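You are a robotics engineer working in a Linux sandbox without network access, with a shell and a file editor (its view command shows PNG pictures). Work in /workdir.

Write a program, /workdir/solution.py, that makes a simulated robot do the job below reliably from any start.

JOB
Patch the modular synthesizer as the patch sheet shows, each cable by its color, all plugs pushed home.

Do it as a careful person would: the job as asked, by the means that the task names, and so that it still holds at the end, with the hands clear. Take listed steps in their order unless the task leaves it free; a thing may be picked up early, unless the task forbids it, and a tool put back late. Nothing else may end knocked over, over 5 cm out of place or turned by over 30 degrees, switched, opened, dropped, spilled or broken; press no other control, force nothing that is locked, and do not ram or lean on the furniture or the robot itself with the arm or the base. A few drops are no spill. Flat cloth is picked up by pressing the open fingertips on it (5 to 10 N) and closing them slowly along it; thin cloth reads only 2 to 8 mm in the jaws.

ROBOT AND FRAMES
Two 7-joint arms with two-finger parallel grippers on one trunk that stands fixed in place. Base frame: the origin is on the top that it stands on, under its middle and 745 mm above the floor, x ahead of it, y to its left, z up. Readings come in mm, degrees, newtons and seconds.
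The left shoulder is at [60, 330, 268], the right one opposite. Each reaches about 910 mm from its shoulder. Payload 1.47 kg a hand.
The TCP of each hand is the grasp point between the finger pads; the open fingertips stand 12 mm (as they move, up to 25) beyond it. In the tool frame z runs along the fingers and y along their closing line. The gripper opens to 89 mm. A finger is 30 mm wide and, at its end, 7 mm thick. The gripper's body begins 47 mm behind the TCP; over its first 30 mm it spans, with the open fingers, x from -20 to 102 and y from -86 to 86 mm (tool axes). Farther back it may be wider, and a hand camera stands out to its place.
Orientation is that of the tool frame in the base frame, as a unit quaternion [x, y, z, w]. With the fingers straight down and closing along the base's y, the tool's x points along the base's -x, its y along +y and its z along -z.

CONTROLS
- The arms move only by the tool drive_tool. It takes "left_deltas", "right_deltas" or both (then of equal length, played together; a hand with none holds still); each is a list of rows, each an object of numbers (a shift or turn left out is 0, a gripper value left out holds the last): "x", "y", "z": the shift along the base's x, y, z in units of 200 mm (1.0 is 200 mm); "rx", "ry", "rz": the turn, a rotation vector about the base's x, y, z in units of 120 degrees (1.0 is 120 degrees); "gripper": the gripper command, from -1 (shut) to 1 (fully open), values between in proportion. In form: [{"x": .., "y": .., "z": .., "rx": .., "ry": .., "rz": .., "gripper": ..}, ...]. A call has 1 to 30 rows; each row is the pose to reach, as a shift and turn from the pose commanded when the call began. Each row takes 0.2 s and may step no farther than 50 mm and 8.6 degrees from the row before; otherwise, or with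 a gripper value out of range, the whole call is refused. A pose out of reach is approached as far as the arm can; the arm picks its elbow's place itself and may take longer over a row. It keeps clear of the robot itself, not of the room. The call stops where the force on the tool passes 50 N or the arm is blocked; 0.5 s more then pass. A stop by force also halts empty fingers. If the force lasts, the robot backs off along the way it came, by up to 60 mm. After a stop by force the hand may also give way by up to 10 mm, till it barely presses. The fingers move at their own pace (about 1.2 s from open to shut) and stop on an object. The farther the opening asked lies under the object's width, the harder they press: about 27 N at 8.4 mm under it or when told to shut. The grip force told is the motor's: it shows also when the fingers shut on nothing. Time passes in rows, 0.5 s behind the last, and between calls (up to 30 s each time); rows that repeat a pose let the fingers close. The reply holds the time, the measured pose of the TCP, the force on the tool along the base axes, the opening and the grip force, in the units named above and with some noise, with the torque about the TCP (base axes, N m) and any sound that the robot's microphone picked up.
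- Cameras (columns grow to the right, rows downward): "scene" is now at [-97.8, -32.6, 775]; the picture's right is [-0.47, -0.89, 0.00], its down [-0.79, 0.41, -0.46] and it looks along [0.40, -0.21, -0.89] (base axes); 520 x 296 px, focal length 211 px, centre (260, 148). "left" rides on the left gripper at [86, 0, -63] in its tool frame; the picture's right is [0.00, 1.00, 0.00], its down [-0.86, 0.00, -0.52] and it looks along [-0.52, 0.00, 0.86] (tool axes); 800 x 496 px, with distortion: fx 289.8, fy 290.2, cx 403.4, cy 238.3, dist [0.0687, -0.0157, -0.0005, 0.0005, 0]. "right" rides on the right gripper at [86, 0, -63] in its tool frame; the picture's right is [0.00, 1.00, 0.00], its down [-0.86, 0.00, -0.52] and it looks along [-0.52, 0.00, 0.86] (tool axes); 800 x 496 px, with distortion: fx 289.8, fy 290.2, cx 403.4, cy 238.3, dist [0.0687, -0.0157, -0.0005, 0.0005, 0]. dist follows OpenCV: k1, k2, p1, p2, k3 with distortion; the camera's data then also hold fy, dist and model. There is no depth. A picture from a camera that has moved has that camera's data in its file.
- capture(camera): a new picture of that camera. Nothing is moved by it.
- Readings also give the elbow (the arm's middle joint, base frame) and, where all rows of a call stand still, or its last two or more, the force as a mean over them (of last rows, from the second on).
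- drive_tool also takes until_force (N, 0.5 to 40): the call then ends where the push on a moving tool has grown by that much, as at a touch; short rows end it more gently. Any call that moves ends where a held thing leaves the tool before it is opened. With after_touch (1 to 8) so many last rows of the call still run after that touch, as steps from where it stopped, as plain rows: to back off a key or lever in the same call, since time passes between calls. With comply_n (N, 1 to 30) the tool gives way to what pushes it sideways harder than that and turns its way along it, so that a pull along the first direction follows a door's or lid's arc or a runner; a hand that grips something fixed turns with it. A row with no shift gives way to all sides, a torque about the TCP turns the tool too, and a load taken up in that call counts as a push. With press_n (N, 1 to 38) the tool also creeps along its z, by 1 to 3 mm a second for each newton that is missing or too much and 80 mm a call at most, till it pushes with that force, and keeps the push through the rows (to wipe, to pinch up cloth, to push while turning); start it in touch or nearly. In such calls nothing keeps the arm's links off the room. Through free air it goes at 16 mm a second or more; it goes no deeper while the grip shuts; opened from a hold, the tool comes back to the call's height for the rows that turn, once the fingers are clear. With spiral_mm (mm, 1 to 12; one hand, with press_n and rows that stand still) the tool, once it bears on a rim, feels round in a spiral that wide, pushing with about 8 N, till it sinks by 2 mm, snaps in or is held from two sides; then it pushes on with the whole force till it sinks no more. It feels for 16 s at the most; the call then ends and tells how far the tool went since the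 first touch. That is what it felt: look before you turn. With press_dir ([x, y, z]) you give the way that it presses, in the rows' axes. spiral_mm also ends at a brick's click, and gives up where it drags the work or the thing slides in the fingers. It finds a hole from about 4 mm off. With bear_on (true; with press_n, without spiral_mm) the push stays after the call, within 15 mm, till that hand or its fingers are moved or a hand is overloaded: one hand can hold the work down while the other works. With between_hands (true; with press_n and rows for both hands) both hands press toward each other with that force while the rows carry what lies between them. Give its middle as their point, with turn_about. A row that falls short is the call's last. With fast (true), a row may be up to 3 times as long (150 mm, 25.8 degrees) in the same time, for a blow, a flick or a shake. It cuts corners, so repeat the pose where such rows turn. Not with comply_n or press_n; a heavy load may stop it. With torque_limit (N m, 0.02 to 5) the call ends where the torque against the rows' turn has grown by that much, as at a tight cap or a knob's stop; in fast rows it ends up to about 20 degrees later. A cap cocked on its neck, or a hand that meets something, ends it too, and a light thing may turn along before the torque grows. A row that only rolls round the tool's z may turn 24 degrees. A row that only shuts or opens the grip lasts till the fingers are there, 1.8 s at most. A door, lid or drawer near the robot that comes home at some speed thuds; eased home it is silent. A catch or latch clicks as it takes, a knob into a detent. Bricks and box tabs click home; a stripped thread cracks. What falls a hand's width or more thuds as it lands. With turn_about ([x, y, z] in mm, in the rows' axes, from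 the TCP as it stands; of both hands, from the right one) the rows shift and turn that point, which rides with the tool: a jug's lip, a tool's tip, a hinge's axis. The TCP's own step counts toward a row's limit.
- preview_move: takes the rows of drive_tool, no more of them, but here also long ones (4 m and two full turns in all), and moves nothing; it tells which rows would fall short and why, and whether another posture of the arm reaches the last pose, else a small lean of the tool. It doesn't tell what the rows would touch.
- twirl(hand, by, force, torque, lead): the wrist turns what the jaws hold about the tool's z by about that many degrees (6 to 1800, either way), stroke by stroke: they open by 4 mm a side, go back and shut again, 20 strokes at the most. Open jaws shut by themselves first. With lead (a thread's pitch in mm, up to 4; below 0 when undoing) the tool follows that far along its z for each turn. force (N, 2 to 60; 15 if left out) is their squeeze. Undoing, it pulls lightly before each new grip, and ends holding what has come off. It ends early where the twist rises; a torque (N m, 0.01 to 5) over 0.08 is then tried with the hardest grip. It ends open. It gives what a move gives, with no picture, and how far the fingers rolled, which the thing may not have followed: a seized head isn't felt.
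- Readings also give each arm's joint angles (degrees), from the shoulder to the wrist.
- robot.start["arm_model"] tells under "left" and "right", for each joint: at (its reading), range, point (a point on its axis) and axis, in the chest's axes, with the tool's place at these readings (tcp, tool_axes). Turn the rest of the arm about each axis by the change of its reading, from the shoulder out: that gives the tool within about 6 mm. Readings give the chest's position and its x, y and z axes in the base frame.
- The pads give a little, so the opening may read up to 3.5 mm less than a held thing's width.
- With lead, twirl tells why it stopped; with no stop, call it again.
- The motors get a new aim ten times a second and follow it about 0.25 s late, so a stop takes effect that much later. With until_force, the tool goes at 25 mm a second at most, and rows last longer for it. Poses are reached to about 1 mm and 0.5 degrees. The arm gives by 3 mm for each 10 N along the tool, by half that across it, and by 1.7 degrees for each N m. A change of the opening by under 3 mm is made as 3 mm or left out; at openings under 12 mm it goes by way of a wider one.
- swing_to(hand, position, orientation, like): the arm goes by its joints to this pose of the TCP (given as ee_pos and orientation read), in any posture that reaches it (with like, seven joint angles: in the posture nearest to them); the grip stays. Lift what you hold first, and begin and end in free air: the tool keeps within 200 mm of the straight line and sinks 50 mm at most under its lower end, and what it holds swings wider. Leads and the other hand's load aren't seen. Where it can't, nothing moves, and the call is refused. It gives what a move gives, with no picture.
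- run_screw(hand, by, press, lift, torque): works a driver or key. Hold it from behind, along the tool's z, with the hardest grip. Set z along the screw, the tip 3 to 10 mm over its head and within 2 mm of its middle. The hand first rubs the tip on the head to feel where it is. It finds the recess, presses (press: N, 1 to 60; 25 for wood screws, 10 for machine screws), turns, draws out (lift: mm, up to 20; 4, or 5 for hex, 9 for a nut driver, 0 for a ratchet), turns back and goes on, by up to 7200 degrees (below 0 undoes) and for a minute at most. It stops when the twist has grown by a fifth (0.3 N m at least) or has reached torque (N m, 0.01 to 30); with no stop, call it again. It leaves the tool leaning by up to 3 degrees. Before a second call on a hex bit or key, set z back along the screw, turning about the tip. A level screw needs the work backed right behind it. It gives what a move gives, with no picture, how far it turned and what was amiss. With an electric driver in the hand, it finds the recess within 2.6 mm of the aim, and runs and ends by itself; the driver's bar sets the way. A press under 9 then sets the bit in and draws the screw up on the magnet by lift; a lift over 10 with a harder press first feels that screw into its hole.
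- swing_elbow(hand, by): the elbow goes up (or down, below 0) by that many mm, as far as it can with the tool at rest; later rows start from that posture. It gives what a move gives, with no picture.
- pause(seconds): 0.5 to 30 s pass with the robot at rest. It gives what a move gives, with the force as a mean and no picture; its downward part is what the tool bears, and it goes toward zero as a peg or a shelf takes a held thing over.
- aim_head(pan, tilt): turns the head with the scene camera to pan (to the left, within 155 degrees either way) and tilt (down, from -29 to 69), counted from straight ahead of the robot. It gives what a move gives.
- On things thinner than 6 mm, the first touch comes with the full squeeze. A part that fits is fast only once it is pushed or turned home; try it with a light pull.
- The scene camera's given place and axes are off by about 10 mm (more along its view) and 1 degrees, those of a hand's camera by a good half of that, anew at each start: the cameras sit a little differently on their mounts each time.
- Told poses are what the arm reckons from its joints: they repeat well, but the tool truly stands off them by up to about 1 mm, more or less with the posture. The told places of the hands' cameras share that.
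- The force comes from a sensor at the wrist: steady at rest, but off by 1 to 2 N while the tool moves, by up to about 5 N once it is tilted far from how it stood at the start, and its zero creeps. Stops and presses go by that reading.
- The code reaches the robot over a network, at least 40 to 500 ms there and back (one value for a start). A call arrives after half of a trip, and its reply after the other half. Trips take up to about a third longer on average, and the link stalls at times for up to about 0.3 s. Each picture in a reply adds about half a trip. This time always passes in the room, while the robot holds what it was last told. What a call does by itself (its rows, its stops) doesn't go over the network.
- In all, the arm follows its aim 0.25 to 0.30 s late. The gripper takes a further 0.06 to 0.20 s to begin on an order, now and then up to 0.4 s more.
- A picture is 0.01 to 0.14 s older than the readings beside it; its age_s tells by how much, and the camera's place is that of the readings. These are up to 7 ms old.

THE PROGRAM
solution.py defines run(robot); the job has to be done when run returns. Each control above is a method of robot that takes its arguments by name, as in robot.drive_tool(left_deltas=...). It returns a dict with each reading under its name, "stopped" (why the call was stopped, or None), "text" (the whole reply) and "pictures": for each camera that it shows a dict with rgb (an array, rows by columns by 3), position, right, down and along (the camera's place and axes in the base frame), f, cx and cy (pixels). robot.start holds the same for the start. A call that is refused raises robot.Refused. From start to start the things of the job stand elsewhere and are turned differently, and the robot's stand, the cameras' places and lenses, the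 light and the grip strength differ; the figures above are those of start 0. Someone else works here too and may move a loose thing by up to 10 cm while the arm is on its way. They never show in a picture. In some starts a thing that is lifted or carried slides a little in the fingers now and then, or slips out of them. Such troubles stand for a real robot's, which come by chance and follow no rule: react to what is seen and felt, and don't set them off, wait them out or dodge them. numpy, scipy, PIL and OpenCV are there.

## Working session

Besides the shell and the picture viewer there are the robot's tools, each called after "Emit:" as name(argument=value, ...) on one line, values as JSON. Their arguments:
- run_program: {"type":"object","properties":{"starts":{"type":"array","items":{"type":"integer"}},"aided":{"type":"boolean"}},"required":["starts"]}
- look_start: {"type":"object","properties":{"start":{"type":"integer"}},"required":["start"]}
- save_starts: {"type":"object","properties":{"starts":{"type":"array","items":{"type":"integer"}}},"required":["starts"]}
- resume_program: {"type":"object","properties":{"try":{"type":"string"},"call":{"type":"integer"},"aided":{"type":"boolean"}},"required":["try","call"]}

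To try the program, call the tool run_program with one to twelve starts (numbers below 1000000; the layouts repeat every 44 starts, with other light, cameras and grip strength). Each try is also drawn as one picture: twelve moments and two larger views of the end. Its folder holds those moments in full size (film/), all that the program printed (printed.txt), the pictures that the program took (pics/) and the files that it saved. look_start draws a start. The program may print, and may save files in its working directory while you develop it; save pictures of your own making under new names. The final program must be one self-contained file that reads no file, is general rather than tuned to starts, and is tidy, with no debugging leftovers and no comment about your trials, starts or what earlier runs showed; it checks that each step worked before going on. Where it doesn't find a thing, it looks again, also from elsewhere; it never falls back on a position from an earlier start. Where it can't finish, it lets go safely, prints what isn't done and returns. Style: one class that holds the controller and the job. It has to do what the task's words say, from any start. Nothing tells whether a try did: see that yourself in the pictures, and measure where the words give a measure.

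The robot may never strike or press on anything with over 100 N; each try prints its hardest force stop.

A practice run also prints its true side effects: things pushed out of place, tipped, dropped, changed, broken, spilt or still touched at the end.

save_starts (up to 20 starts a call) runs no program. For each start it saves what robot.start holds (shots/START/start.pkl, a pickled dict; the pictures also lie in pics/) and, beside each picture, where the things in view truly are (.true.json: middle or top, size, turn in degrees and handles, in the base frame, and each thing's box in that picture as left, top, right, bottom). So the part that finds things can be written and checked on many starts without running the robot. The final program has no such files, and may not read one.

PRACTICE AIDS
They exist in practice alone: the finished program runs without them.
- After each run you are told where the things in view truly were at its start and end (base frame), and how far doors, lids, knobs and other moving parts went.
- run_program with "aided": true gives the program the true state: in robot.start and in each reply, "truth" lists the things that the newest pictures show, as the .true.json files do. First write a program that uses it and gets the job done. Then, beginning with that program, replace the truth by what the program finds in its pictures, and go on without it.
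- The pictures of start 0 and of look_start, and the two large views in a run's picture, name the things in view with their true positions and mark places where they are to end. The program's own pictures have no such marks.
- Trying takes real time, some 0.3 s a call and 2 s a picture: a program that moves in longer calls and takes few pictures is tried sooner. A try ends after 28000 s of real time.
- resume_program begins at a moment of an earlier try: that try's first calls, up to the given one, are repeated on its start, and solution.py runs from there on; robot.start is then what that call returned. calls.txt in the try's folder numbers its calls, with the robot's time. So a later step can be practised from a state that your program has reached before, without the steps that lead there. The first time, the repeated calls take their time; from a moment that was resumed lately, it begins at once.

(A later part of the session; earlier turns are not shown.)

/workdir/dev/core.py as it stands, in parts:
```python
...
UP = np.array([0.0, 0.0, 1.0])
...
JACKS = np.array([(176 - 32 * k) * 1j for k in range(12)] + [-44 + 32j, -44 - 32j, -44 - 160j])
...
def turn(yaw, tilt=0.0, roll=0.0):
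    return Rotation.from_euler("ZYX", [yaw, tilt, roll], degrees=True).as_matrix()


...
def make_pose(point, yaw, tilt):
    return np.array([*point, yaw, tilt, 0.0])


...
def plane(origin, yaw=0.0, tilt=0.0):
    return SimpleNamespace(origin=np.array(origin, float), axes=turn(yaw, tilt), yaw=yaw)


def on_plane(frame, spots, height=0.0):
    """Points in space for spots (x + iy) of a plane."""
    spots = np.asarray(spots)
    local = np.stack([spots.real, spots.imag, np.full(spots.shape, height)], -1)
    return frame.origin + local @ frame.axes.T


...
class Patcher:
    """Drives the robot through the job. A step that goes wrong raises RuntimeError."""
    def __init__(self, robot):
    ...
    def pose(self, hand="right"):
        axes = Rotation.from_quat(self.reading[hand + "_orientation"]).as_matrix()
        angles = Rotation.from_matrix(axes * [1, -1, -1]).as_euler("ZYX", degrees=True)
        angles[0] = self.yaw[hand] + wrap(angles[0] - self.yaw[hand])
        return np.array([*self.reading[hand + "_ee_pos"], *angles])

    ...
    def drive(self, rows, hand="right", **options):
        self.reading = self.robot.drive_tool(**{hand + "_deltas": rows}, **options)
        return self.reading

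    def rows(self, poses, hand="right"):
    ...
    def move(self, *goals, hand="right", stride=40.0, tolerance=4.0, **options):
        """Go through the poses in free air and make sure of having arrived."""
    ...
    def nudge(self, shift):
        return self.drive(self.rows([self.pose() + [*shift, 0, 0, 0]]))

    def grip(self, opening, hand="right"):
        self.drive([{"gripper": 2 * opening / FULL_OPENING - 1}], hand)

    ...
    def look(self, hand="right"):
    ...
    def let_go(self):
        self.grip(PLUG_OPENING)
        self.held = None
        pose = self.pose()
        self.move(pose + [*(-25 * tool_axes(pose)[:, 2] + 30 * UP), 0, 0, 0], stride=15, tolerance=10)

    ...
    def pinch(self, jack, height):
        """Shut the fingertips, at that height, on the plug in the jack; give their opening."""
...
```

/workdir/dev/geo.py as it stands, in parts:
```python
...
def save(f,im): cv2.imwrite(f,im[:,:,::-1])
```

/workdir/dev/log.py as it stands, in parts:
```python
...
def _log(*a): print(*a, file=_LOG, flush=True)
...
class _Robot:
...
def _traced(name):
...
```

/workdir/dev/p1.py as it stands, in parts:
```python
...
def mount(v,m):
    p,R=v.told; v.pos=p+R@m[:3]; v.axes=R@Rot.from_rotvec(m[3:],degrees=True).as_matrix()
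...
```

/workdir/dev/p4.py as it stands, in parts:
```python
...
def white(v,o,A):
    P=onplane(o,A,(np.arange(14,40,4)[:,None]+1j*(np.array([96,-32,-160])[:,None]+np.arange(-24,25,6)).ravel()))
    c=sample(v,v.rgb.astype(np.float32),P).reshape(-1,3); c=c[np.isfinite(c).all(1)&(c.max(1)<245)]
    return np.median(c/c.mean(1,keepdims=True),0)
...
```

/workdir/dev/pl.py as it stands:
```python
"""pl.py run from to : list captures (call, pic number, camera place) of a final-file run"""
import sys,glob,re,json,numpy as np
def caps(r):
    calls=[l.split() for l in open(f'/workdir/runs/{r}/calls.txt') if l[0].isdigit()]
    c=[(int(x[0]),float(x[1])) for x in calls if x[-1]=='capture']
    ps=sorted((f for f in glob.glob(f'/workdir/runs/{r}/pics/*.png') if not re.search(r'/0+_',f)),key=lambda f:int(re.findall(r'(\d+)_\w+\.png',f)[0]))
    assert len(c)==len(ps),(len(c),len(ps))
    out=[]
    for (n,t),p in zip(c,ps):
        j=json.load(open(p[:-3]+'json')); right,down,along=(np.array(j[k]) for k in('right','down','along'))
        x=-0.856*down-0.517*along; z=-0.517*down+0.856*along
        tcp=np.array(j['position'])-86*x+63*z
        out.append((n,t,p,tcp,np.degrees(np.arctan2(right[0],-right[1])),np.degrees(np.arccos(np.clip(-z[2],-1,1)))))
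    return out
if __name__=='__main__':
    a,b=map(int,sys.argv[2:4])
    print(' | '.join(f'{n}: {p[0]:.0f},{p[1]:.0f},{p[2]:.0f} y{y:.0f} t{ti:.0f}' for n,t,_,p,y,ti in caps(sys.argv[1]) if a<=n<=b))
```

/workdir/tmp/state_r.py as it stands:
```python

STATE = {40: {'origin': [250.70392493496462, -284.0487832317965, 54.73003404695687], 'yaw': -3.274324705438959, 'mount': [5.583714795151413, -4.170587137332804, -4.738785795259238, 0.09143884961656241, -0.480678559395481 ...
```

Emit:
resume_program(try="034_start41", call=647)

```text
start 41: the program ran to its end; ended at 2015 s after 550 calls; force stops 0; side effects: none; picture: runs/037_start41/film.png
truly, at the start (base frame, mm): red synth cable middle [301.0, 19.0, 11.0]; red synth plug middle [192.0, 38.0, 14.0], turned -91.0 degrees; red synth plug middle [191.0, 4.0, 14.0], turned -91.0 degrees; yellow synth cable middle [291.0, -573.0, 11.0]; yellow synth plug middle [182.0, -554.0, 14.0], turned -91.0 degrees; yellow synth plug middle [181.0, -588.0, 14.0], turned -91.0 degrees; green synth cable middle [301.0, 87.0, 11.0]; green synth plug middle [193.0, 106.0, 14.0], turned -91.0 degrees; green synth plug middle [192.0, 72.0, 14.0], turned -91.0 degrees; blue synth cable middle [289.0, -641.0, 11.0]; blue synth plug middle [180.0, -622.0, 14.0], turned -91.0 degrees; blue synth plug middle [180.0, -656.0, 14.0], turned -91.0 degrees; pink synth cable middle [299.0, -49.0, 11.0]; pink synth plug middle [191.0, -30.0, 14.0], turned -91.0 degrees; pink synth plug middle [190.0, -64.0, 14.0], turned -91.0 degrees; patch sheet middle [572.0, -176.0, 133.0], turned -88.0 degrees
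truly, at the end (base frame, mm): red synth cable middle [243.0, -295.0, 87.0]; red synth plug middle [238.0, -307.0, 65.0], turned -90.0 degrees; red synth plug middle [237.0, -339.0, 65.0], turned 111.0 degrees; yellow synth cable middle [256.0, -423.0, 73.0]; yellow synth plug middle [237.0, -371.0, 65.0], turned -66.0 degrees; yellow synth plug middle [235.0, -467.0, 65.0], turned 109.0 degrees; green synth cable middle [201.0, -480.0, 91.0]; green synth plug middle [191.0, -482.0, 65.0], turned -175.0 degrees; green synth plug middle [236.0, -435.0, 65.0], turned -7.0 degrees; blue synth cable middle [229.0, -288.0, 79.0]; blue synth plug middle [239.0, -211.0, 65.0], turned 76.0 degrees; blue synth plug middle [193.0, -354.0, 65.0], turned 91.0 degrees; pink synth cable middle [228.0, -264.0, 93.0]; pink synth plug middle [241.0, -147.0, 65.0], turned 76.0 degrees; pink synth plug middle [236.0, -403.0, 65.0], turned -107.0 degrees; synth kit board middle [275.0, -278.0, 5.0], turned -91.0 degrees
truly, parts that move: piano seventh octave a key slides from 0 (shut) to 10 (open) mm: -0 at the start, -0 to -0 on the way, -0 at the end; piano seventh octave g key slides from 0 (shut) to 10 (open) mm: -0 at the start, -0 to -0 on the way, -0 at the end; piano seventh octave f key slides from 0 (shut) to 10 (open) mm: -0 at the start, -0 to -0 on the way, -0 at the end; piano eighth octave c key slides from 0 (shut) to 10 (open) mm: -0 at the start, -0 to -0 on the way, -0 at the end; piano seventh octave e key slides from 0 (shut) to 10 (open) mm: -0 at the start, -0 to -0 on the way, -0 at the end; piano seventh octave b key slides from 0 (shut) to 10 (open) mm: -0 at the start, -0 to -0 on the way, -0 at the end
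Setback: the plug in ENVELOPE OUT isn't home.
Setback: the plug in ENVELOPE OUT isn't home.
Setback: the plug in ENVELOPE OUT isn't home.
Setback: something lies beside the green plug.
Setback: something lies beside the green plug.
Setback: the right hand didn't get there (stopped in row 2 (right hand): the force on the tool changed by as much as was asked; the commanded pose now lies on the row's line, as far along as the tool got).
Setback: something lies beside the green plug.
Setback: something lies beside the green plug.
Setback: the green plug isn't as it seemed.
All cables are patched and pushed home.
```

```bash
cd /workdir; grep -v '^   #' runs/037_start41/log.txt | grep -v '^       ' | cut -c1-210 | head -150
```

```text
> advance (green)
> push_home (14)
< aim [ 195.4 -471.2   54.5]
  fit {colour=green front=[ 195.7 -469.8   54.7] axis=[0.0, 0.016, -1.0] views=1 quality=0.29876453}
< aim [ 195.2 -471.5   54.5]
  fit {colour=green front=[ 195.7 -470.4   49.6] axis=[-0.002, -0.001, -1.0] views=1 quality=0.5913845}
< aim [ 195.7 -471.1   54.5]
  fit {colour=green front=[ 195.7 -470.2   54.7] axis=[0.002, 0.012, -1.0] views=1 quality=0.66710764}
< is_seated True
> advance (green)
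> push_home (9)
< aim [ 240.1 -423.9   54.5]
  fit {colour=green front=[ 240.7 -424.3   57.5] axis=[0.001, 0.0, -1.0] views=1 quality=0.82451946}
< aim [ 240.6 -424.    54.5]
  fit {colour=green front=[ 240.6 -423.4   56.8] axis=[0.002, -0.011, -1.0] views=1 quality=0.89900404}
< aim [ 240.1 -424.    54.5]
  fit {colour=green front=[ 240.6 -423.8   56.1] axis=[-0.004, -0.016, -1.0] views=1 quality=0.75118184}
< is_seated False
!! Setback: the plug in ENVELOPE OUT isn't home.
> release ()
> rise ()
> advance (green)
> start_afresh (green, 9, 14)
> draw_out (9)
> note_empty (9)
> plug_in (9)
< see_held {colour=green front=[ 239.2 -424.5   90.5] axis=[-0.033, -0.01, -0.999] quality=0.00} raw lean 1,1 y 1.5
< aim [ 239.4 -424.4   54.5]
< cover (0, 0)
> set_pin (9, [ 251.  -427.    89.4  -16.1   28.     0. ], 0)
< set_pin True
> push_home (9)
< aim [ 238.8 -424.6   54.5]
  fit {colour=green front=[ 239.4 -424.7   57.5] axis=[0.0, -0.005, -1.0] views=1 quality=0.92147976}
< aim [ 239.4 -424.4   54.5]
  fit {colour=green front=[ 239.4 -423.9   56.8] axis=[0.002, -0.013, -1.0] views=1 quality=0.9031662}
< aim [ 239.5 -424.1   54.5]
  fit {colour=green front=[ 239.4 -424.    56. ] axis=[-0.004, -0.016, -1.0] views=1 quality=0.69778883}
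< is_seated False
!! Setback: the plug in ENVELOPE OUT isn't home.
> release ()
> rise ()
> advance (green)
> push_home (9)
< aim [ 239.1 -424.1   54.5]
  fit {colour=green front=[ 239.4 -424.2   57.4] axis=[0.0, -0.006, -1.0] views=1 quality=0.9203329}
< aim [ 239.4 -424.4   54.5]
  fit {colour=green front=[ 239.4 -423.8   56.8] axis=[0.002, -0.013, -1.0] views=1 quality=0.9042095}
< aim [ 238.9 -424.8   54.5]
  fit {colour=green front=[ 239.4 -424.5   56.3] axis=[-0.004, -0.016, -1.0] views=1 quality=0.69883794}
< is_seated False
!! Setback: the plug in ENVELOPE OUT isn't home.
> release ()
> rise ()
> advance (green)
> start_afresh (green, 9, 14)
> find_station (green, (14))
< overview 
  seen {'pink': -79, 'blue': 35, 'red': 29, 'yellow': -106, 'green': -151}
< plan_station {tip=-39.0-324.0j way=1.0+0.0j floor=9.00 jack=14 cost=15.10}
< find_station {tip=-39.0-324.0j way=1.0+0.0j floor=9.00 jack=14 cost=15.10}
> draw_out (9)
> note_empty (9)
> leave_at ({tip=-39.0-324.0j way=1.0+0.0j floor=9.00 jack=14 cost=15.10}, [ 229.3 -603.8   35.4 -155.1  -60.     0. ])
> put_down ()
> advance (green)
< pick_out ({colour=green front=[ 188.9 -602.9   14. ] axis=[-0.058, -0.998, -0.0] views=3 quality=0.8972414})
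> move_aside (green, ({colour=green front=[ 188.9 -602.9   14. ] axis=[-0.058, -0.998, -0.0] views=3 quality=0.8972414}), 14)
> find_station (green, (14))
< overview 
  seen {'pink': -94, 'blue': 35, 'red': 26, 'yellow': -109, 'green': -259}
< plan_station {tip=-12.0-324.0j way=1.0+0.0j floor=9.00 jack=14 cost=28.00}
< find_station {tip=-12.0-324.0j way=1.0+0.0j floor=9.00 jack=14 cost=28.00}
> take ({colour=green front=[ 188.9 -602.9   14. ] axis=[-0.058, -0.998, -0.0] views=3 quality=0.8972414}, (90, 14, 0, False, 3))
  fit {colour=green front=[ 189.  -602.7   14. ] axis=[-0.066, -0.998, 0.0] views=1 quality=0.9341615}
  fit {colour=green front=[ 190.9 -572.1   14. ] axis=[0.058, 0.998, 0.0] views=1 quality=0.769661}
!! Setback: something lies beside the green plug.
> release ()
> rise ()
> advance (green)
< pick_out ({colour=green front=[ 187.8 -603.3   14. ] axis=[-0.063, -0.998, -0.0] views=3 quality=0.8879178})
> move_aside (green, ({colour=green front=[ 187.8 -603.3   14. ] axis=[-0.063, -0.998, -0.0] views=3 quality=0.8879178}), 14)
> find_station (green, (14))
< overview 
  seen {'pink': -88, 'blue': 35, 'red': 26, 'yellow': -106, 'green': -256}
< plan_station {tip=-66.0-330.0j way=1.0+0.0j floor=9.00 jack=14 cost=13.04}
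< find_station {tip=-66.0-330.0j way=1.0+0.0j floor=9.00 jack=14 cost=13.04}
> take ({colour=green front=[ 187.8 -603.3   14. ] axis=[-0.063, -0.998, -0.0] views=3 quality=0.8879178}, (90, 14, 0, False, 3))
  fit {colour=green front=[ 188.1 -602.5   14. ] axis=[-0.063, -0.998, 0.0] views=1 quality=0.9327996}
  fit {colour=green front=[ 189.9 -571.8   14. ] axis=[0.053, 0.999, 0.0] views=1 quality=0.7678081}
!! Setback: something lies beside the green plug.
> release ()
> rise ()
> advance (green)
< pick_out ({colour=green front=[ 192.8 -600.7   20.5] axis=[0.154, -0.972, 0.177] views=3 quality=0.87490386})
> move_aside (green, ({colour=green front=[ 192.8 -600.7   20.5] axis=[0.154, -0.972, 0.177] views=3 quality=0.87490386}), 14)
> find_station (green, (14))
< overview 
  seen {'pink': -82, 'blue': 35, 'red': 26, 'yellow': -106, 'green': -256}
< plan_station {tip=-66.0-330.0j way=1.0+0.0j floor=9.00 jack=14 cost=15.11}
< find_station {tip=-66.0-330.0j way=1.0+0.0j floor=9.00 jack=14 cost=15.11}
< move_aside False
> find_station (green, (9, 14))
< overview 
  seen {'pink': -76, 'blue': 35, 'red': 26, 'yellow': -106, 'green': -253}
< plan_station {tip=-66.0-330.0j way=1.0+0.0j floor=9.00 jack=14 cost=13.04}
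< find_station {tip=-66.0-330.0j way=1.0+0.0j floor=9.00 jack=14 cost=13.04}
> draw_out (14)
> note_empty (14)
> lay_out ([ 192.8 -600.7   20.5], {tip=-66.0-330.0j way=1.0+0.0j floor=9.00 jack=14 cost=13.04})
!! Setback: the right hand didn't get there (stopped in row 2 (right hand): the force on the tool changed by as much as was asked; the commanded pose now lies on the row's line, as far along as the tool got).
> release ()
> rise ()
> advance (green)
> find_station (green, (9, 14))
!! panel moved {origin=[ 239.4 -324.9   54.5] yaw=-1.00}
< overview 
  seen {'pink': -94, 'blue': 35, 'red': 23, 'yellow': -115, 'green': -229}
< plan_station {tip=-48.0-318.0j way=1.0+0.0j floor=9.00 jack=14 cost=32.50}
< find_station {tip=-48.0-318.0j way=1.0+0.0j floor=9.00 jack=14 cost=32.50}
< pick_out ({colour=green front=[ 199.5 -587.7   14. ] axis=[0.4, -0.917, -0.0] views=3 quality=0.86591846})
> take ({colour=green front=[ 199.5 -587.7   14. ] axis=[0.4, -0.917, -0.0] views=3 quality=0.86591846}, (90, 14, 0, False, 3))
  fit {colour=green front=[ 199.7 -586.8   14. ] axis=[0.388, -0.921, -0.0] views=1 quality=0.8380094}
  fit {colour=green front=[ 187.2 -557.5   14. ] axis=[-0.393, 0.92, 0.0] views=1 quality=0.72955894}
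!! Setback: something lies beside the green plug.
> release ()
> rise ()
> advance (green)
> find_station (green, (9, 14))
< overview 
  seen {'pink': -79, 'blue': 35, 'red': 29, 'yellow': -115, 'green': -229}
< plan_station {tip=-48.0-318.0j way=1.0+0.0j floor=9.00 jack=14 cost=31.93}
< find_station {tip=-48.0-318.0j way=1.0+0.0j floor=9.00 jack=14 cost=31.93}
< pick_out ({colour=green front=[ 199.8 -587.6   14. ] axis=[0.429, -0.903, -0.0] views=3 quality=0.86602944})
> take ({colour=green front=[ 199.8 -587.6   14. ] axis=[0.429, -0.903, -0.0] views=3 quality=0.86602944}, (90, 14, 0, False, 3))
  fit {colour=green front=[ 200.1 -586.9   14. ] axis=[0.419, -0.908, -0.0] views=1 quality=0.87080216}
  fit {colour=green front=[ 185.8 -555.7   14. ] axis=[-0.415, 0.91, 0.0] views=1 quality=0.73573714}
!! Setback: something lies beside the green plug.
> release ()
> rise ()
> inspect (2.00)
< aim [ 235.4 -469.1   54.5]
  fit {colour=yellow front=[ 235.4 -468.9   54.7] axis=[-0.001, -0.0, -1.0] views=1 quality=0.89588374}
< is_seated True
< aim [ 236.6 -405.2   54.5]
  fit {colour=pink front=[ 236.5 -405.    54.5] axis=[-0.0, -0.0, -1.0] views=1 quality=0.98031443}
< is_seated True
< aim [ 237.3 -373.3   54.5]
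  fit {colour=yellow front=[ 237.  -372.9   54.4] axis=[-0.001, 0.001, -1.0] views=1 quality=0.90894496}
< is_seated True
```

```bash
cd /workdir && L=runs/037_start41/log.txt; awk '/> draw_out/{c=14} c>0{print; c--}' $L | cut -c1-190; echo ......; grep -v '^   #' $L | grep -v '^       ' | cut -c1-200 | sed -n '170,260p' | grep -v -e '< aim' -e '  fit' -e 'is_seated True'
```

```text
> draw_out (9)
   #56 t1132 r1 [ 264.8 -452.5  184.6] [-1.1 34.7  0. ] F [-0.3 -0.8  0.1] o 24.3 q [35, -22, -51, 138, -21, 93, -2]   
   #57 t1134 r4 [ 274.5 -425.   137.3] [-1.1 28.1 -0. ] F [-0.4 -0.6  0.1] o 24.3 q [34, -24, -49, 147, -21, 79, 3]   
   #58 t1136 r5 [ 274.2 -424.6   93.3] [-0.9 28.1 -0. ] F [-0.6 -0.9  0.4] o 24.3 q [38, -16, -55, 150, -20, 69, 0] {'until_force': 6}  
   #59 t1138 r4 [ 252.6 -423.7   92.5] [-1.  28.   0.1] F [-0.4 -0.8  0.1] o 24.3 q [34, -22, -53, 154, -24, 70, 3] {'until_force': 6}  
   #60 t1139 r1 [ 252.5 -423.3   92.6] [-1.  28.   0.1] F [-0.6  0.9  0.9] o 9.6 q [34, -22, -53, 154, -24, 70, 3]   
   #61 t1141 r8 [ 252.4 -423.4  122.5] [-1.  28.   0.1] F [-0.6 -1.1 -0.1] o 9.6 q [33, -28, -50, 152, -25, 78, 5]   
> note_empty (9)
> plug_in (9)
   #62 t1142 r3 [ 247.8 -402.1  156.7] [13.7 17.7 -0.1] F [-0.5 -0.7  0.1] o 9.6 q [29, -47, -38, 158, -30, 83, 1]   
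   #63 PIC 7 right
   #64 t1143 r1 [ 250.3 -411.5  146.2] [13.7 12.2 -0.2] F [-0.6 -0.8  0.2] o 9.6 q [25, -52, -40, 162, -34, 79, -1]   
   #65 PIC 8 right
   #66 t1145 r2 [ 253.5 -428.9  135.9] [14.  23.9  0.2] F [-0.6 -0.4  0.2] o 9.6 q [32, -36, -46, 155, -32, 80, -3]   
> draw_out (9)
   #140 t1234 r1 [286.1 -43.2 269.8] [0.1 0.  0. ] F [-0.8 -0.7  0.5] o 24.0 q [38, -22, 12, 132, 5, 70, 47]   
   #141 t1237 r13 [ 271.9 -415.8  137.7] [13.9 27.9  0. ] F [-0.6 -0.7  0.3] o 24.0 q [21, -22, -31, 150, -21, 77, -10]   
   #142 t1239 r5 [ 271.9 -415.9   92.9] [13.8 27.7 -0. ] F [-0.7 -0.6  0.7] o 24.0 q [21, -15, -33, 154, -20, 67, -10] {'until_force': 6}  
   #143 t1241 r4 [ 250.7 -421.3   92.6] [13.6 28.3 -0.4] F [-0.6 -0.9  0.5] o 24.0 q [19, -19, -33, 157, -23, 68, -9] {'until_force': 6}  
   #144 t1242 r1 [ 250.7 -420.6   92.6] [13.6 28.3 -0.4] F [-1.2  0.3  0.7] o 9.6 q [19, -19, -33, 157, -23, 68, -9]   
   #145 t1245 r8 [ 251.1 -420.6  122.7] [13.7 28.2 -0.2] F [-0.7 -0.8  0.3] o 9.6 q [20, -24, -33, 155, -24, 75, -9]   
> note_empty (9)
> leave_at ({tip=-39.0-324.0j way=1.0+0.0j floor=9.00 jack=14 cost=15.10}, [ 229.3 -603.8   35.4 -155.1  -60.     0. ])
   #146 t1255 r22 [ 264.4 -526.3  229.6] [-103.2    0.2   -0. ] F [-0.9 -0.9  0.4] o 9.6 q [-20, -40, -20, 149, -13, 70, 72] {'until_force': 7}  
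   #147 t1265 r19 [ 229.7 -603.6   59.9] [-155.5  -59.9    0.6] F [-0.3 -1.   0.9] o 9.6 q [-34, 20, 5, 135, -47, 77, 161] {'until_force': 7}  
> put_down ()
   #148 t1267 r7 [ 230.3 -603.3   34.6] [-155.4  -59.9    0.4] F [-0.1 -0.6  1.6] o 9.6 q [-33, 25, 4, 134, -48, 75, 164] {'until_force': 3.0} STOP 7 the force on the tool changed by as much
   #149 t1268 r1 [ 229.9 -603.4   35.3] [-155.4  -59.9    0.4] F [-0.3 -0.7  0.6] o 9.6 q [-33, 25, 4, 134, -48, 75, 163]   
> draw_out (14)
   #218 t1398 r1 [ 280.5 -562.9  269.7] [-0.1 -0.2 -0.2] F [-0.8 -0.4  0.6] o 24.3 q [-29, -32, -14, 139, -8, 73, -39]   
   #219 t1401 r9 [ 222.8 -488.3  136.9] [-30.9  28.1  -0.2] F [-0.3 -0.4  0.1] o 24.3 q [-34, -16, -6, 149, -6, 76, -5]   
   #220 t1403 r5 [ 224.2 -488.5   93.5] [-31.3  28.   -0. ] F [-0.5 -0.4  1.1] o 24.3 q [-34, -10, -6, 151, -6, 67, -5] {'until_force': 6}  
   #221 t1405 r4 [ 205.8 -477.5   92.6] [-31.   27.9   0.5] F [ 1.6 -1.5  1. ] o 24.3 q [-34, -14, -7, 156, -6, 66, -6] {'until_force': 6}  
   #222 t1406 r1 [ 204.9 -477.1   92.9] [-31.1  28.    0. ] F [-0.1 -1.3  1. ] o 9.6 q [-34, -14, -7, 156, -6, 67, -5]   
   #223 t1408 r8 [ 204.6 -473.5  121. ] [-31.1  27.9   0.3] F [  2.6   8.2 -17.6] o 9.6 q [-34, -20, -6, 154, -6, 73, -5]   
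> note_empty (14)
> lay_out ([ 192.8 -600.7   20.5], {tip=-66.0-330.0j way=1.0+0.0j floor=9.00 jack=14 cost=13.04})
   #224 t1411 r11 [ 205.2 -476.5  163.5] [-31.1  27.9  -0.1] F [-0.7 -0.5  0.1] o 2.4 q [-34, -24, -6, 150, -6, 82, -5] {'until_force': 7} STOP 2 the force on the tool changed by as much as 
!! Setback: the right hand didn't get there (stopped in row 2 (right hand): the force on the tool changed by as much as was asked; the commanded pose now lies on the row's line, as far along
> release ()
   #225 t1412 r1 [ 205.1 -476.3  163.1] [-31.1  27.9   0.1] F [-0.5 -0.5  0.2] o 18.9 q [-34, -24, -6, 150, -6, 82, -5]   
> rise ()
......
> advance (green)
> find_station (green, (9, 14))
< overview 
  seen {'pink': -70, 'blue': 32, 'red': -400, 'yellow': -115, 'green': -232}
< plan_station {tip=-57.0-312.0j way=1.0+0.0j floor=9.00 jack=14 cost=32.75}
< find_station {tip=-57.0-312.0j way=1.0+0.0j floor=9.00 jack=14 cost=32.75}
< pick_out ({colour=green front=[ 199.4 -587.6   14. ] axis=[0.439, -0.899, -0.0] views=3 quality=0.86960036})
< pick_out ({colour=green front=[ 199.5 -587.9   14. ] axis=[0.442, -0.897, 0.0] views=3 quality=0.86728925})
< pick_out ({colour=green front=[ 198.8 -585.9   14. ] axis=[0.435, -0.9, 0.0] views=3 quality=0.8601527}, {colour=green front=[ 191.  -480.5   59.8] axis=[0.967, -0.255, 0.0] views=2 quality=0.843125
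> take ({colour=green front=[ 191.  -480.5   59.8] axis=[0.967, -0.255, 0.0] views=2 quality=0.8431257}, (110, 14, 0, False, 3))
!! Setback: the green plug isn't as it seemed.
> release ()
> rise ()
> advance (green)
> find_station (green, (9, 14))
< overview 
  seen {'pink': 167, 'blue': 35, 'red': 29, 'yellow': -112, 'green': -229}
< plan_station {tip=-57.0-312.0j way=1.0+0.0j floor=9.00 jack=14 cost=32.75}
< find_station {tip=-57.0-312.0j way=1.0+0.0j floor=9.00 jack=14 cost=32.75}
< pick_out ({colour=green front=[ 199.7 -587.6   14. ] axis=[0.445, -0.896, -0.0] views=3 quality=0.8643462})
< pick_out ({colour=green front=[ 199.9 -587.8   14. ] axis=[0.456, -0.89, -0.0] views=3 quality=0.866116})
< pick_out ({colour=green front=[ 198.8 -585.7   14. ] axis=[0.435, -0.9, 0.0] views=3 quality=0.8573049}, {colour=green front=[ 190.9 -480.3   59.8] axis=[0.966, -0.258, 0.0] views=2 quality=0.838871
> take ({colour=green front=[ 190.9 -480.3   59.8] axis=[0.966, -0.258, 0.0] views=2 quality=0.83887124}, (110, 14, 0, False, 3))
  held {colour=green front=[22.1 -0.  18.4] axis=[0.94, -0.0, -0.343]}
> lay_out ([ 198.8 -585.7   14. ], {tip=-57.0-312.0j way=1.0+0.0j floor=9.00 jack=14 cost=32.75})
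> put_down ()
> advance (green)
> find_station (green, (9, 14))
< overview 
  seen {'pink': -70, 'blue': 35, 'red': 29, 'yellow': -112, 'green': -256}
< plan_station {tip=-12.0-318.0j way=1.0+0.0j floor=9.00 jack=14 cost=38.06}
< find_station {tip=-12.0-318.0j way=1.0+0.0j floor=9.00 jack=14 cost=38.06}
< pick_out ({colour=green front=[ 269.2 -598.4   16. ] axis=[-0.819, -0.296, -0.492] views=3 quality=0.9784581}, {colour=green front=[ 363.  -544.3   14. ] axis=[0.207, -0.978, -0.0] views=2 quality=0
> take ({colour=green front=[ 269.2 -598.4   16. ] axis=[-0.819, -0.296, -0.492] views=3 quality=0.9784581}, (30, 30, 0, False, 3.00))
  held {colour=green front=[ 1.6  0.  31.9] axis=[0.502, 0.0, 0.865]}
> lay_out ([ 363.  -544.3   14. ], {tip=-12.0-318.0j way=1.0+0.0j floor=9.00 jack=14 cost=38.06})
> plug_in (14)
< see_held {colour=green front=[ 190.8 -484.1   91.9] axis=[-0.0, -0.001, -1.0] quality=0.04} raw lean 2,2 y 1.1
< cover (0, 0)
> set_pin (14, [ 205.4 -479.5   82.7   14.    30.2    0. ], 0)
< set_pin True
> advance (green)
< pick_out ({colour=green front=[ 282.9 -610.2   14. ] axis=[-0.167, -0.986, -0.0] views=3 quality=0.927996})
> take ({colour=green front=[ 282.9 -610.2   14. ] axis=[-0.167, -0.986, -0.0] views=3 quality=0.927996}, (48, 26, -16, False, 3.00))
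  held {colour=green front=[ 3.3  0.  35.8] axis=[0.745, 0.0, 0.668]}
> carry (9, 14)
> plug_in (9)
< see_held {colour=green front=[ 243.7 -433.    88.6] axis=[0.305, 0.078, -0.949] quality=0.12} raw lean 2,2 y 1.9
< cover (0, 0)
> set_pin (9, [ 260.2 -442.5   78.6  -16.    48.1    0. ], 0)
< set_pin True
> push_home (9)
> advance (green)
> push_home (14)
> inspect (2.00)
```

```bash
cd /workdir && ls runs/037_start41/pics | head -5; ls runs/037_start41/pics | wc -l; cat dev/v.py; cat dev/pv.py; grep -n 'PIC' runs/037_start41/log.txt | awk '{print $2,$4}' | tr '\n' ';' | head -c 1500
```

```text
1001_right.json
1001_right.png
1003_right.json
1003_right.png
1005_right.json
284
# python3 dev/v.py cols scale[:x0,y0,x1,y1] run n n n [run n n]
from off import *
cols=int(sys.argv[1]); a=sys.argv[2].split(':'); sc=float(a[0]); box=[int(x) for x in a[1].split(',')] if len(a)>1 else [0,0,800,496]
ims=[]
for x in sys.argv[3:]:
    if not x.isdigit(): R='/workdir/runs/'+x; M=runpics(R); continue
    im=cv2.imread(M[int(x)])[::-1,::-1][box[1]:box[3],box[0]:box[2]]
    im=cv2.resize((255*(im/255.)**.8).astype(np.uint8),None,fx=sc,fy=sc,interpolation=cv2.INTER_AREA if sc<1 else cv2.INTER_CUBIC)
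    cv2.putText(im,R.split('start')[-1]+' #'+x,(5,15),0,0.5,(0,255,255),1); ims.append(im)
while len(ims)%cols: ims.append(ims[0]*0)
cv2.imwrite('/workdir/tmp/m.png',np.vstack([np.hstack(ims[i:i+cols]) for i in range(0,len(ims),cols)]))
"""pv.py run cols scale[:crop] calls..."""
import sys; sys.path.insert(0,'/workdir/dev')
from pl import caps
from PIL import Image, ImageDraw
r,cols,sc=sys.argv[1:4]; cols=int(cols); crop=(0,0,800,496)
if ':' in sc: sc,c=sc.split(':'); crop=tuple(map(int,c.split(',')))
sc=float(sc); C={c[0]:c for c in caps(r)}; ns=list(map(int,sys.argv[4:]))
w,h=int((crop[2]-crop[0])*sc),int((crop[3]-crop[1])*sc)
im=Image.new('RGB',(w*cols,h*-(-len(ns)//cols)))
for i,n in enumerate(ns):
    x=Image.open(C[n][2]).crop(crop).resize((w,h),Image.BICUBIC); ImageDraw.Draw(x).text((3,3),str(n),fill=(0,255,255)); im.paste(x,(w*(i%cols),h*(i//cols)))
im.save('/workdir/tmp/m.png')
#23 1;#25 2;#27 3;#49 4;#51 5;#53 6;#63 7;#65 8;#67 9;#69 10;#97 11;#99 12;#101 13;#126 14;#128 15;#130 16;#135 17;#137 18;#139 19;#155 20;#157 21;#159 22;#161 23;#163 24;#165 25;#170 26;#178 27;#180 28;#182 29;#184 30;#186 31;#188 32;#193 33;#201 34;#203 35;#205 36;#207 37;#209 38;#211 39;#213 40;#215 41;#217 42;#229 43;#231 44;#233 45;#235 46;#237 47;#239 48;#243 49;#251 50;#253 51;#255 52;#257 53;#259 54;#261 55;#265 56;#272 57;#274 58;#276 59;#278 60;#280 61;#282 62;#284 63;#286 64;#289 65;#291 66;#293 67;#295 68;#297 69;#299 70;#301 71;#303 72;#305 73;#307 74;#309 75;#311 76;#313 77;#315 78;#317 79;#319 80;#321 81;#323 82;#325 83;#327 84;#331 85;#336 86;#338 87;#340 88;#342 89;#344 90;#346 91;#348 92;#350 93;#352 94;#354 95;#356 96;#358 97;#362 98;#381 99;#383 100;#385 101;#387 102;#389 103;#391 104;#396 105;#409 106;#411 107;#413 108;#415 109;#428 110;#430 111;#432 112;#437 113;#448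 114;#450 115;#452 116;#454 117;#482 118;#505 119;#507 120;#509 121;#511 122;#513 123;#515 124;#517 125;#519 126;#521 127;#523 128;#525 129;#527 130;#529 131;#531 132;#533 133;#536 134;#538 135;#540 136;#542 137;#544 138;#546 139;#548 140;#550 141;
```

```bash
cd /workdir && ls runs/037_start41/pics/*.png | sed 's/.*\///;s/_right.png//' | sort -n | tr '\n' ' '; cat > dev/q.py <<'EOF'
"""q.py run offset cols scale[:crop] n... (upright pictures)"""
import sys
from PIL import Image, ImageDraw
r,off,cols,sc=sys.argv[1:5]; cols=int(cols); crop=(0,0,800,496)
if ':' in sc: sc,c=sc.split(':'); crop=tuple(map(int,c.split(',')))
sc=float(sc); ns=list(map(int,sys.argv[5:]))
w,h=int((crop[2]-crop[0])*sc),int((crop[3]-crop[1])*sc)
im=Image.new('RGB',(w*cols,h*-(-len(ns)//cols)))
for i,n in enumerate(ns):
    x=Image.open('/workdir/runs/%s/pics/%03d_right.png'%(r,n+int(off))).convert('RGB').rotate(180).crop(crop).resize((w,h),Image.BICUBIC).point(lambda v:255*(v/255)**.8)
    ImageDraw.Draw(x).text((3,3),str(n),fill=(0,255,255)); im.paste(x,(w*(i%cols),h*(i//cols)))
im.save('/workdir/tmp/m.png')
EOF
python3 dev/q.py 037_start41 647 3 1.1:200,100,600,400 49 51 53 63 69 137 161 170 193
```

```text
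701 724 726 728 751 753 755 765 767 769 771 800 802 804 829 831 833 838 841 843 859 861 863 866 868 870 875 883 885 887 889 891 893 898 907 909 911 913 915 917 919 921 923 935 937 939 941 944 946 950 958 960 962 964 966 968 972 980 982 984 986 988 990 992 994 997 999 1001 1003 1005 1007 1009 1011 1013 1015 1017 1019 1021 1023 1025 1027 1030 1032 1034 1036 1040 1045 1047 1049 1051 1053 1055 1057 1059 1061 1063 1065 1067 1072 1091 1093 1095 1097 1099 1101 1107 1120 1122 1124 1126 1139 1141 1143 1148 1160 1162 1164 1166 1194 1217 1219 1221 1223 1225 1227 1230 1232 1234 1236 1238 1240 1242 1244 1246 1249 1251 1253 1255 1257 1259 1261 1263 Traceback (most recent call last):
  File "/workdir/dev/q.py", line 10, in <module>
    x=Image.open('/workdir/runs/%s/pics/%03d_right.png'%(r,n+int(off))).convert('RGB').rotate(180).crop(crop).resize((w,h),Image.BICUBIC).point(lambda v:255*(v/255)**.8)
      ~~~~~~~~~~^^^^^^^^^^^^^^^^^^^^^^^^^^^^^^^^^^^^^^^^^^^^^^^^^^^^^^^
    fp = builtins.open(filename, "rb")
FileNotFoundError: [Errno 2] No such file or directory: '/workdir/runs/037_start41/pics/696_right.png'
```

View /workdir/tmp/m.png

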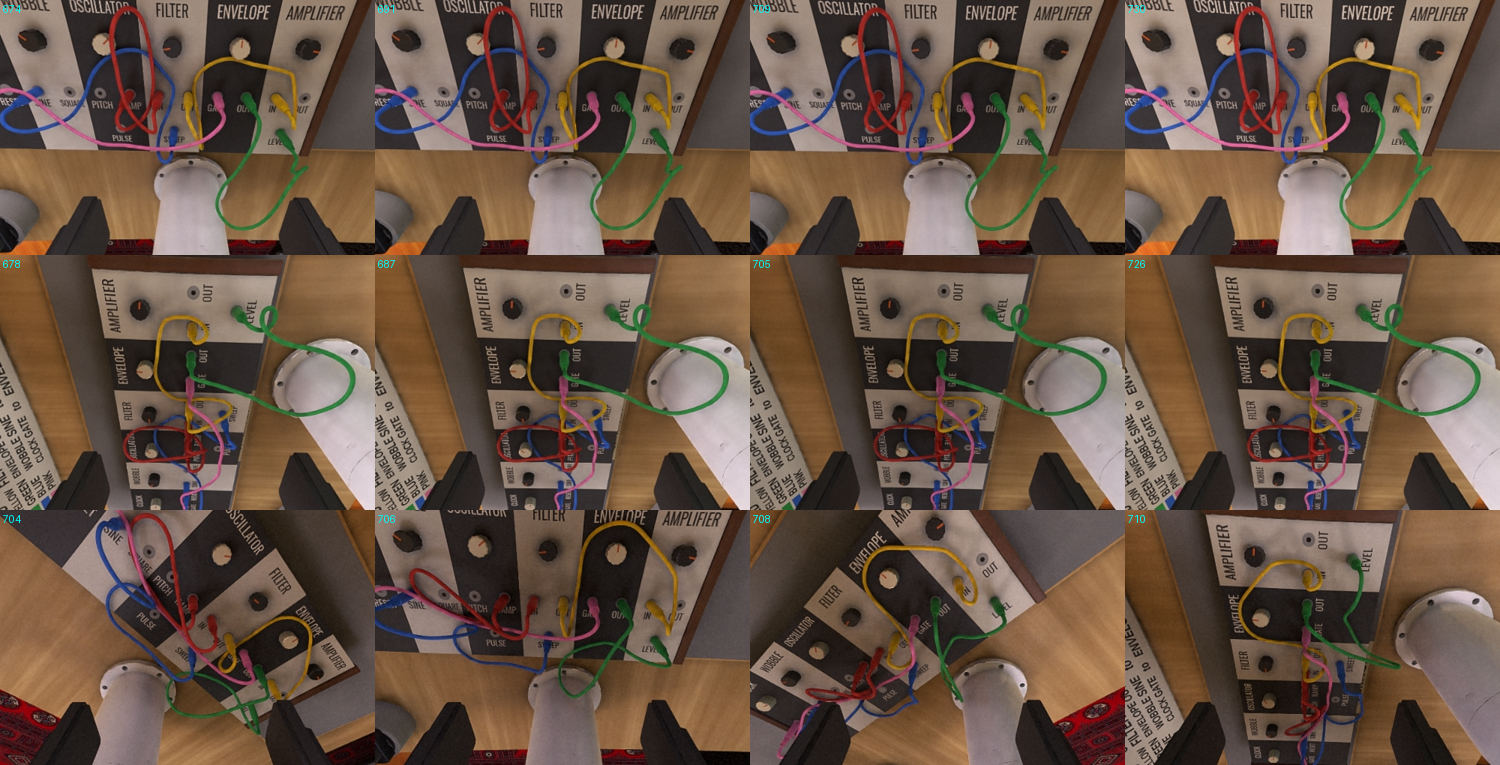

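```bash
cd /workdir && cat > dev/q.py <<'EOF'
"""q.py run cols scale[:crop] n... (upright pictures, by the dev log's call numbers)"""
import sys,re,glob
from PIL import Image, ImageDraw
r,cols,sc=sys.argv[1:4]; cols=int(cols); crop=(0,0,800,496)
if ':' in sc: sc,c=sc.split(':'); crop=tuple(map(int,c.split(',')))
sc=float(sc); ns=list(map(int,sys.argv[4:]))
F=sorted(glob.glob('/workdir/runs/%s/pics/*.png'%r),key=lambda f:int(f.split('/')[-1].split('_')[0]))
N=[int(x) for x in re.findall(r'#(\d+) PIC',open('/workdir/runs/%s/log.txt'%r).read())]
M=dict(zip(N[::-1],F[::-1]))
w,h=int((crop[2]-crop[0])*sc),int((crop[3]-crop[1])*sc)
im=Image.new('RGB',(w*cols,h*-(-len(ns)//cols)))
for i,n in enumerate(ns):
    x=Image.open(M[n]).convert('RGB').crop(crop).resize((w,h),Image.BICUBIC).point(lambda v:255*(v/255)**.8)
    ImageDraw.Draw(x).text((3,3),str(n),fill=(0,255,255)); im.paste(x,(w*(i%cols),h*(i//cols)))
im.save('/workdir/tmp/m.png')
EOF
python3 dev/q.py 037_start41 3 1.0:180,60,620,380 49 51 53 63 69 137 161 170 193
```

```text
(no output)
```

View /workdir/tmp/m.png

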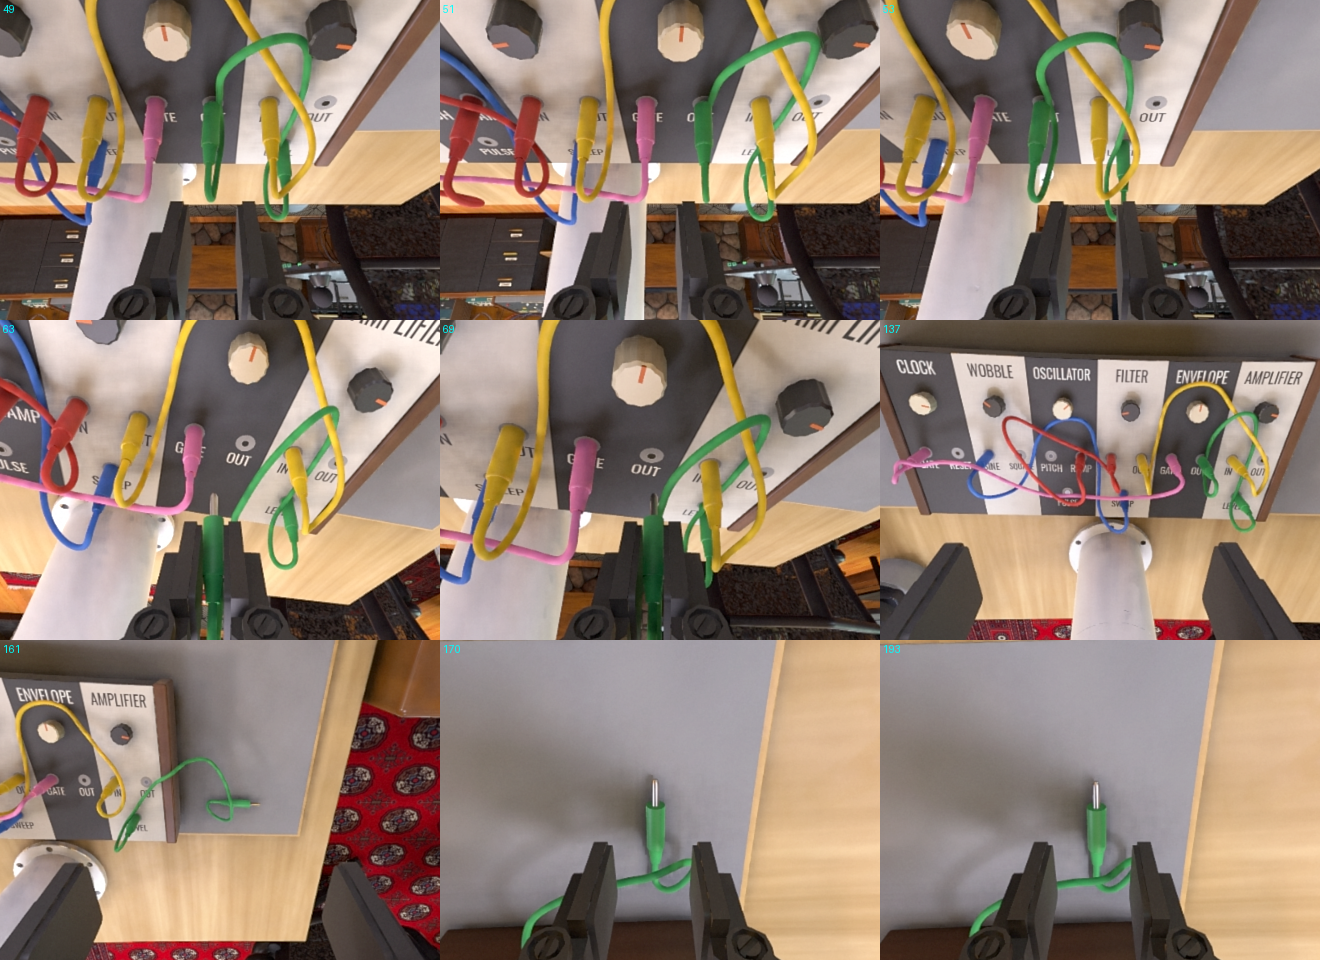

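```bash
cd /workdir && cat > tmp/head_r.py <<'EOF'


for _n in ('start_afresh', 'leave_at', 'rise', 'find_station'):
    if hasattr(Patcher, _n): _ENTER += (_n,); _traced(_n)
def run(robot):
    p = Patcher.__new__(Patcher); r = _Robot(robot)
    r.start = dict(robot.start, **{"chest position": [0, 0, 267.9], "arm_model": {"right": {"point": [[60, -330, 0]]}}})
    p.__init__(r); p.yaw["right"] = 0.0
    p.patch = {"pink": [0, 8], "blue": [2, 13], "red": [5, 6], "yellow": [7, 10], "green": [9, 14]}
    p.plugged = {j: c for c, js in p.patch.items() for j in js}
    p.home = set(p.plugged); p.snapped = set(p.plugged)
    p.drive([{}])
    S = STATE[41]
    p.mount["right"] = np.array(S["mount"]); p.white["right"] = np.array(S["white"])
    p.panel = plane(S["origin"], S["yaw"]); p.sheet = plane(S["sheet"], 0)
    p.read_sheet = p.calibrate = lambda: None
    p.home -= {9, 14}; p.snapped -= {9, 14}; p.vain_pushes[9] = 1; p.off_centre = [1.2]
    try: body(p)
    except KeyboardInterrupt as e: _log('ABORT', e)
    except Exception: _log(_tb.format_exc())
EOF
cat > tmp/body_t.py <<'EOF'
def about(p, jack, by):
    c = on_plane(p.panel, JACKS[jack]); pose = p.pose()
    return [make_pose(c + turn(a) @ (pose[:3] - c), pose[3] + a, pose[4]) for a in np.linspace(0, by, 1 + int(np.ceil(abs(by) / 5)))[1:]]
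def body(p):
    p.pinch(9, 16)
    for _ in range(3): p.nudge(2 * UP)
    p.look()
    p.move(*about(p, 9, 25)); p.look()
    for k in range(3):
        p.grip(16); p.move(*about(p, 9, -50), until_force=6); p.grip(0); p.move(*about(p, 9, 50), until_force=6); p.look()
    for k in range(7):
        p.move(*about(p, 9, -50), until_force=6); p.grip(16); p.move(*about(p, 9, 50), until_force=6); p.grip(0); p.look()
EOF
cat dev/core.py dev/log.py tmp/state_r.py tmp/head_r.py tmp/body_t.py > solution.py; python3 -c "import ast;ast.parse(open('solution.py').read())"
```

```text
(no output)
```

Emit:
resume_program(try="034_start41", call=647, aided=true)

```text
start 41: the program ran to its end; ended at 1087 s after 11 calls; force stops 0; side effects: ms green cable a is still touched; picture: runs/038_start41/film.png
truly, at the start (base frame, mm): red synth cable middle [301.0, 19.0, 11.0]; red synth plug middle [192.0, 38.0, 14.0], turned -91.0 degrees; red synth plug middle [191.0, 4.0, 14.0], turned -91.0 degrees; yellow synth cable middle [291.0, -573.0, 11.0]; yellow synth plug middle [182.0, -554.0, 14.0], turned -91.0 degrees; yellow synth plug middle [181.0, -588.0, 14.0], turned -91.0 degrees; green synth cable middle [301.0, 87.0, 11.0]; green synth plug middle [193.0, 106.0, 14.0], turned -91.0 degrees; green synth plug middle [192.0, 72.0, 14.0], turned -91.0 degrees; blue synth cable middle [289.0, -641.0, 11.0]; blue synth plug middle [180.0, -622.0, 14.0], turned -91.0 degrees; blue synth plug middle [180.0, -656.0, 14.0], turned -91.0 degrees; pink synth cable middle [299.0, -49.0, 11.0]; pink synth plug middle [191.0, -30.0, 14.0], turned -91.0 degrees; pink synth plug middle [190.0, -64.0, 14.0], turned -91.0 degrees; patch sheet middle [572.0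, -176.0, 133.0], turned -88.0 degrees
truly, at the end (base frame, mm): red synth cable middle [247.0, -282.0, 87.0]; red synth plug middle [242.0, -294.0, 65.0], turned -87.0 degrees; red synth plug middle [241.0, -326.0, 65.0], turned 107.0 degrees; yellow synth cable middle [259.0, -409.0, 76.0]; yellow synth plug middle [241.0, -358.0, 65.0], turned -65.0 degrees; yellow synth plug middle [239.0, -454.0, 65.0], turned 106.0 degrees; green synth cable middle [233.0, -448.0, 77.0]; green synth plug middle [239.0, -422.0, 72.0], turned -57.0 degrees; blue synth cable middle [233.0, -274.0, 79.0]; blue synth plug middle [197.0, -341.0, 65.0], turned 92.0 degrees; pink synth cable middle [231.0, -252.0, 94.0]; pink synth plug middle [240.0, -390.0, 65.0], turned -101.0 degrees; modular synthesizer middle [250.0, -310.0, 38.0], turned -91.0 degrees; synth kit board middle [275.0, -278.0, 5.0], turned -91.0 degrees; yellow band t-shirt middle [312.0, 308.0, 35.0], its own corners (two of the hem, then the upper outer ends) [[354.0, 335.0, 1.0], [314.0, 298.0, 1.0], [199.0, 335.0, 1.0], [282.0, 344.0, 1.0]], the middle of its top edge [280.0, 329.0, 59.0], 16% lying open; patch sheet middle [572.0, -176.0, 133.0], turned -88.0 degrees
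```

```bash
cd /workdir; cut -c1-200 runs/038_start41/log.txt | sed 's/ q \[[^]]*\]//'; python3 dev/q.py 038_start41 2 1.5:250,130,550,380 $(grep -o '#[0-9]* PIC' runs/038_start41/log.txt | tr -dc '0-9\n')
```

```text
   #1 t1075 r1 [ 264.8 -451.9  149.8] [-0.9 34.8  0.1] F [-0.4 -0.7  0.2] o 19.5   
   #2 t1076 r1 [ 264.8 -451.9  149.8] [-0.9 34.8  0.1] F [-0.3 -0.7  0.1] o 24.3   
   #3 t1078 r4 [ 274.4 -423.   137.1] [-1.  28.   0.1] F [-0.6 -0.9  0.2] o 24.3   
   #4 t1080 r5 [ 273.9 -423.7   92.8] [-1.  27.9  0.1] F [-0.5 -0.7  0.3] o 24.3 {'until_force': 6}  
   #5 t1082 r4 [ 253.  -423.3   92.4] [-1.3 28.  -0.3] F [-0.3 -0.8  0.1] o 24.3 {'until_force': 6}  
   #6 t1083 r1 [ 253.  -422.9   92.3] [-1.3 28.1 -0.3] F [-0.4  0.1  0.4] o 9.6   
   #7 t1084 r1 [ 252.8 -422.8   92.5] [-1.3 27.8 -0.3] F [ 1.  -0.6 -6.5] o 9.6   
   #8 t1084 r1 [ 252.3 -422.7   92.9] [-1.3 27.5 -0.3] F [  2.6  -0.8 -13.7] o 9.6   
   #9 t1085 r1 [ 252.  -422.9   93.1] [-1.2 27.7 -0.2] F [  2.4   0.2 -15.9] o 9.6   
   #10 PIC 1 right
   #11 t1087 r5 [ 251.3 -417.9   97.3] [23.8 28.   0.1] F [-0.1  1.4 -3.9] o 9.3   
Traceback (most recent call last):
  File "solution.py", line 1626, in run
    try: body(p)
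         ~~~~^^^
  File "solution.py", line 1636, in body
    p.move(*about(p, 9, 25)); p.look()
    ~~~~~~^^^^^^^^^^^^^^^^^^
  File "solution.py", line 522, in move
    raise RuntimeError(f"the {hand} hand didn't get there ({stopped or 'out of reach'})")
RuntimeError: the right hand didn't get there (out of reach)
```

```bash
cd /workdir && cat > tmp/body_t.py <<'EOF'
def about(p, jack, by):
    c = on_plane(p.panel, JACKS[jack]); pose = p.pose()
    return [make_pose(c + turn(a) @ (pose[:3] - c), pose[3] + a, pose[4]) for a in np.linspace(0, by, 1 + int(np.ceil(abs(by) / 5)))[1:]]
def tw(p, jack, by): p.drive(p.rows(about(p, jack, by)))
def body(p):
    p.pinch(9, 16)
    p.nudge(3 * UP); p.drive([{}] * 5)
    for by in (12, -24, 24, -24, 12): tw(p, 9, by)
    p.nudge(2 * UP); p.drive([{}] * 5)
    for by in (12, -24, 12): tw(p, 9, by)
    p.nudge(1 * UP)
    p.look()
    tw(p, 9, 25); p.look()
    for k in range(3):
        p.grip(16); tw(p, 9, -50); p.grip(0); tw(p, 9, 50); p.look()
    for k in range(7):
        tw(p, 9, -50); p.grip(16); tw(p, 9, 50); p.grip(0); p.look()
    p.let_go()
    _log('SEATED')
    p.pinch(10, 16)
    p.nudge(3 * UP); p.drive([{}] * 5)
    for by in (12, -24, 24, -24, 12): tw(p, 10, by)
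    p.nudge(2 * UP); p.drive([{}] * 5)
    for by in (12, -24, 24, -24, 12): tw(p, 10, by)
    for _ in range(10): p.nudge(1.5 * UP)
EOF
cat dev/core.py dev/log.py tmp/state_r.py tmp/head_r.py tmp/body_t.py > solution.py; python3 -c "import ast;ast.parse(open('solution.py').read())"
```

```text
(no output)
```

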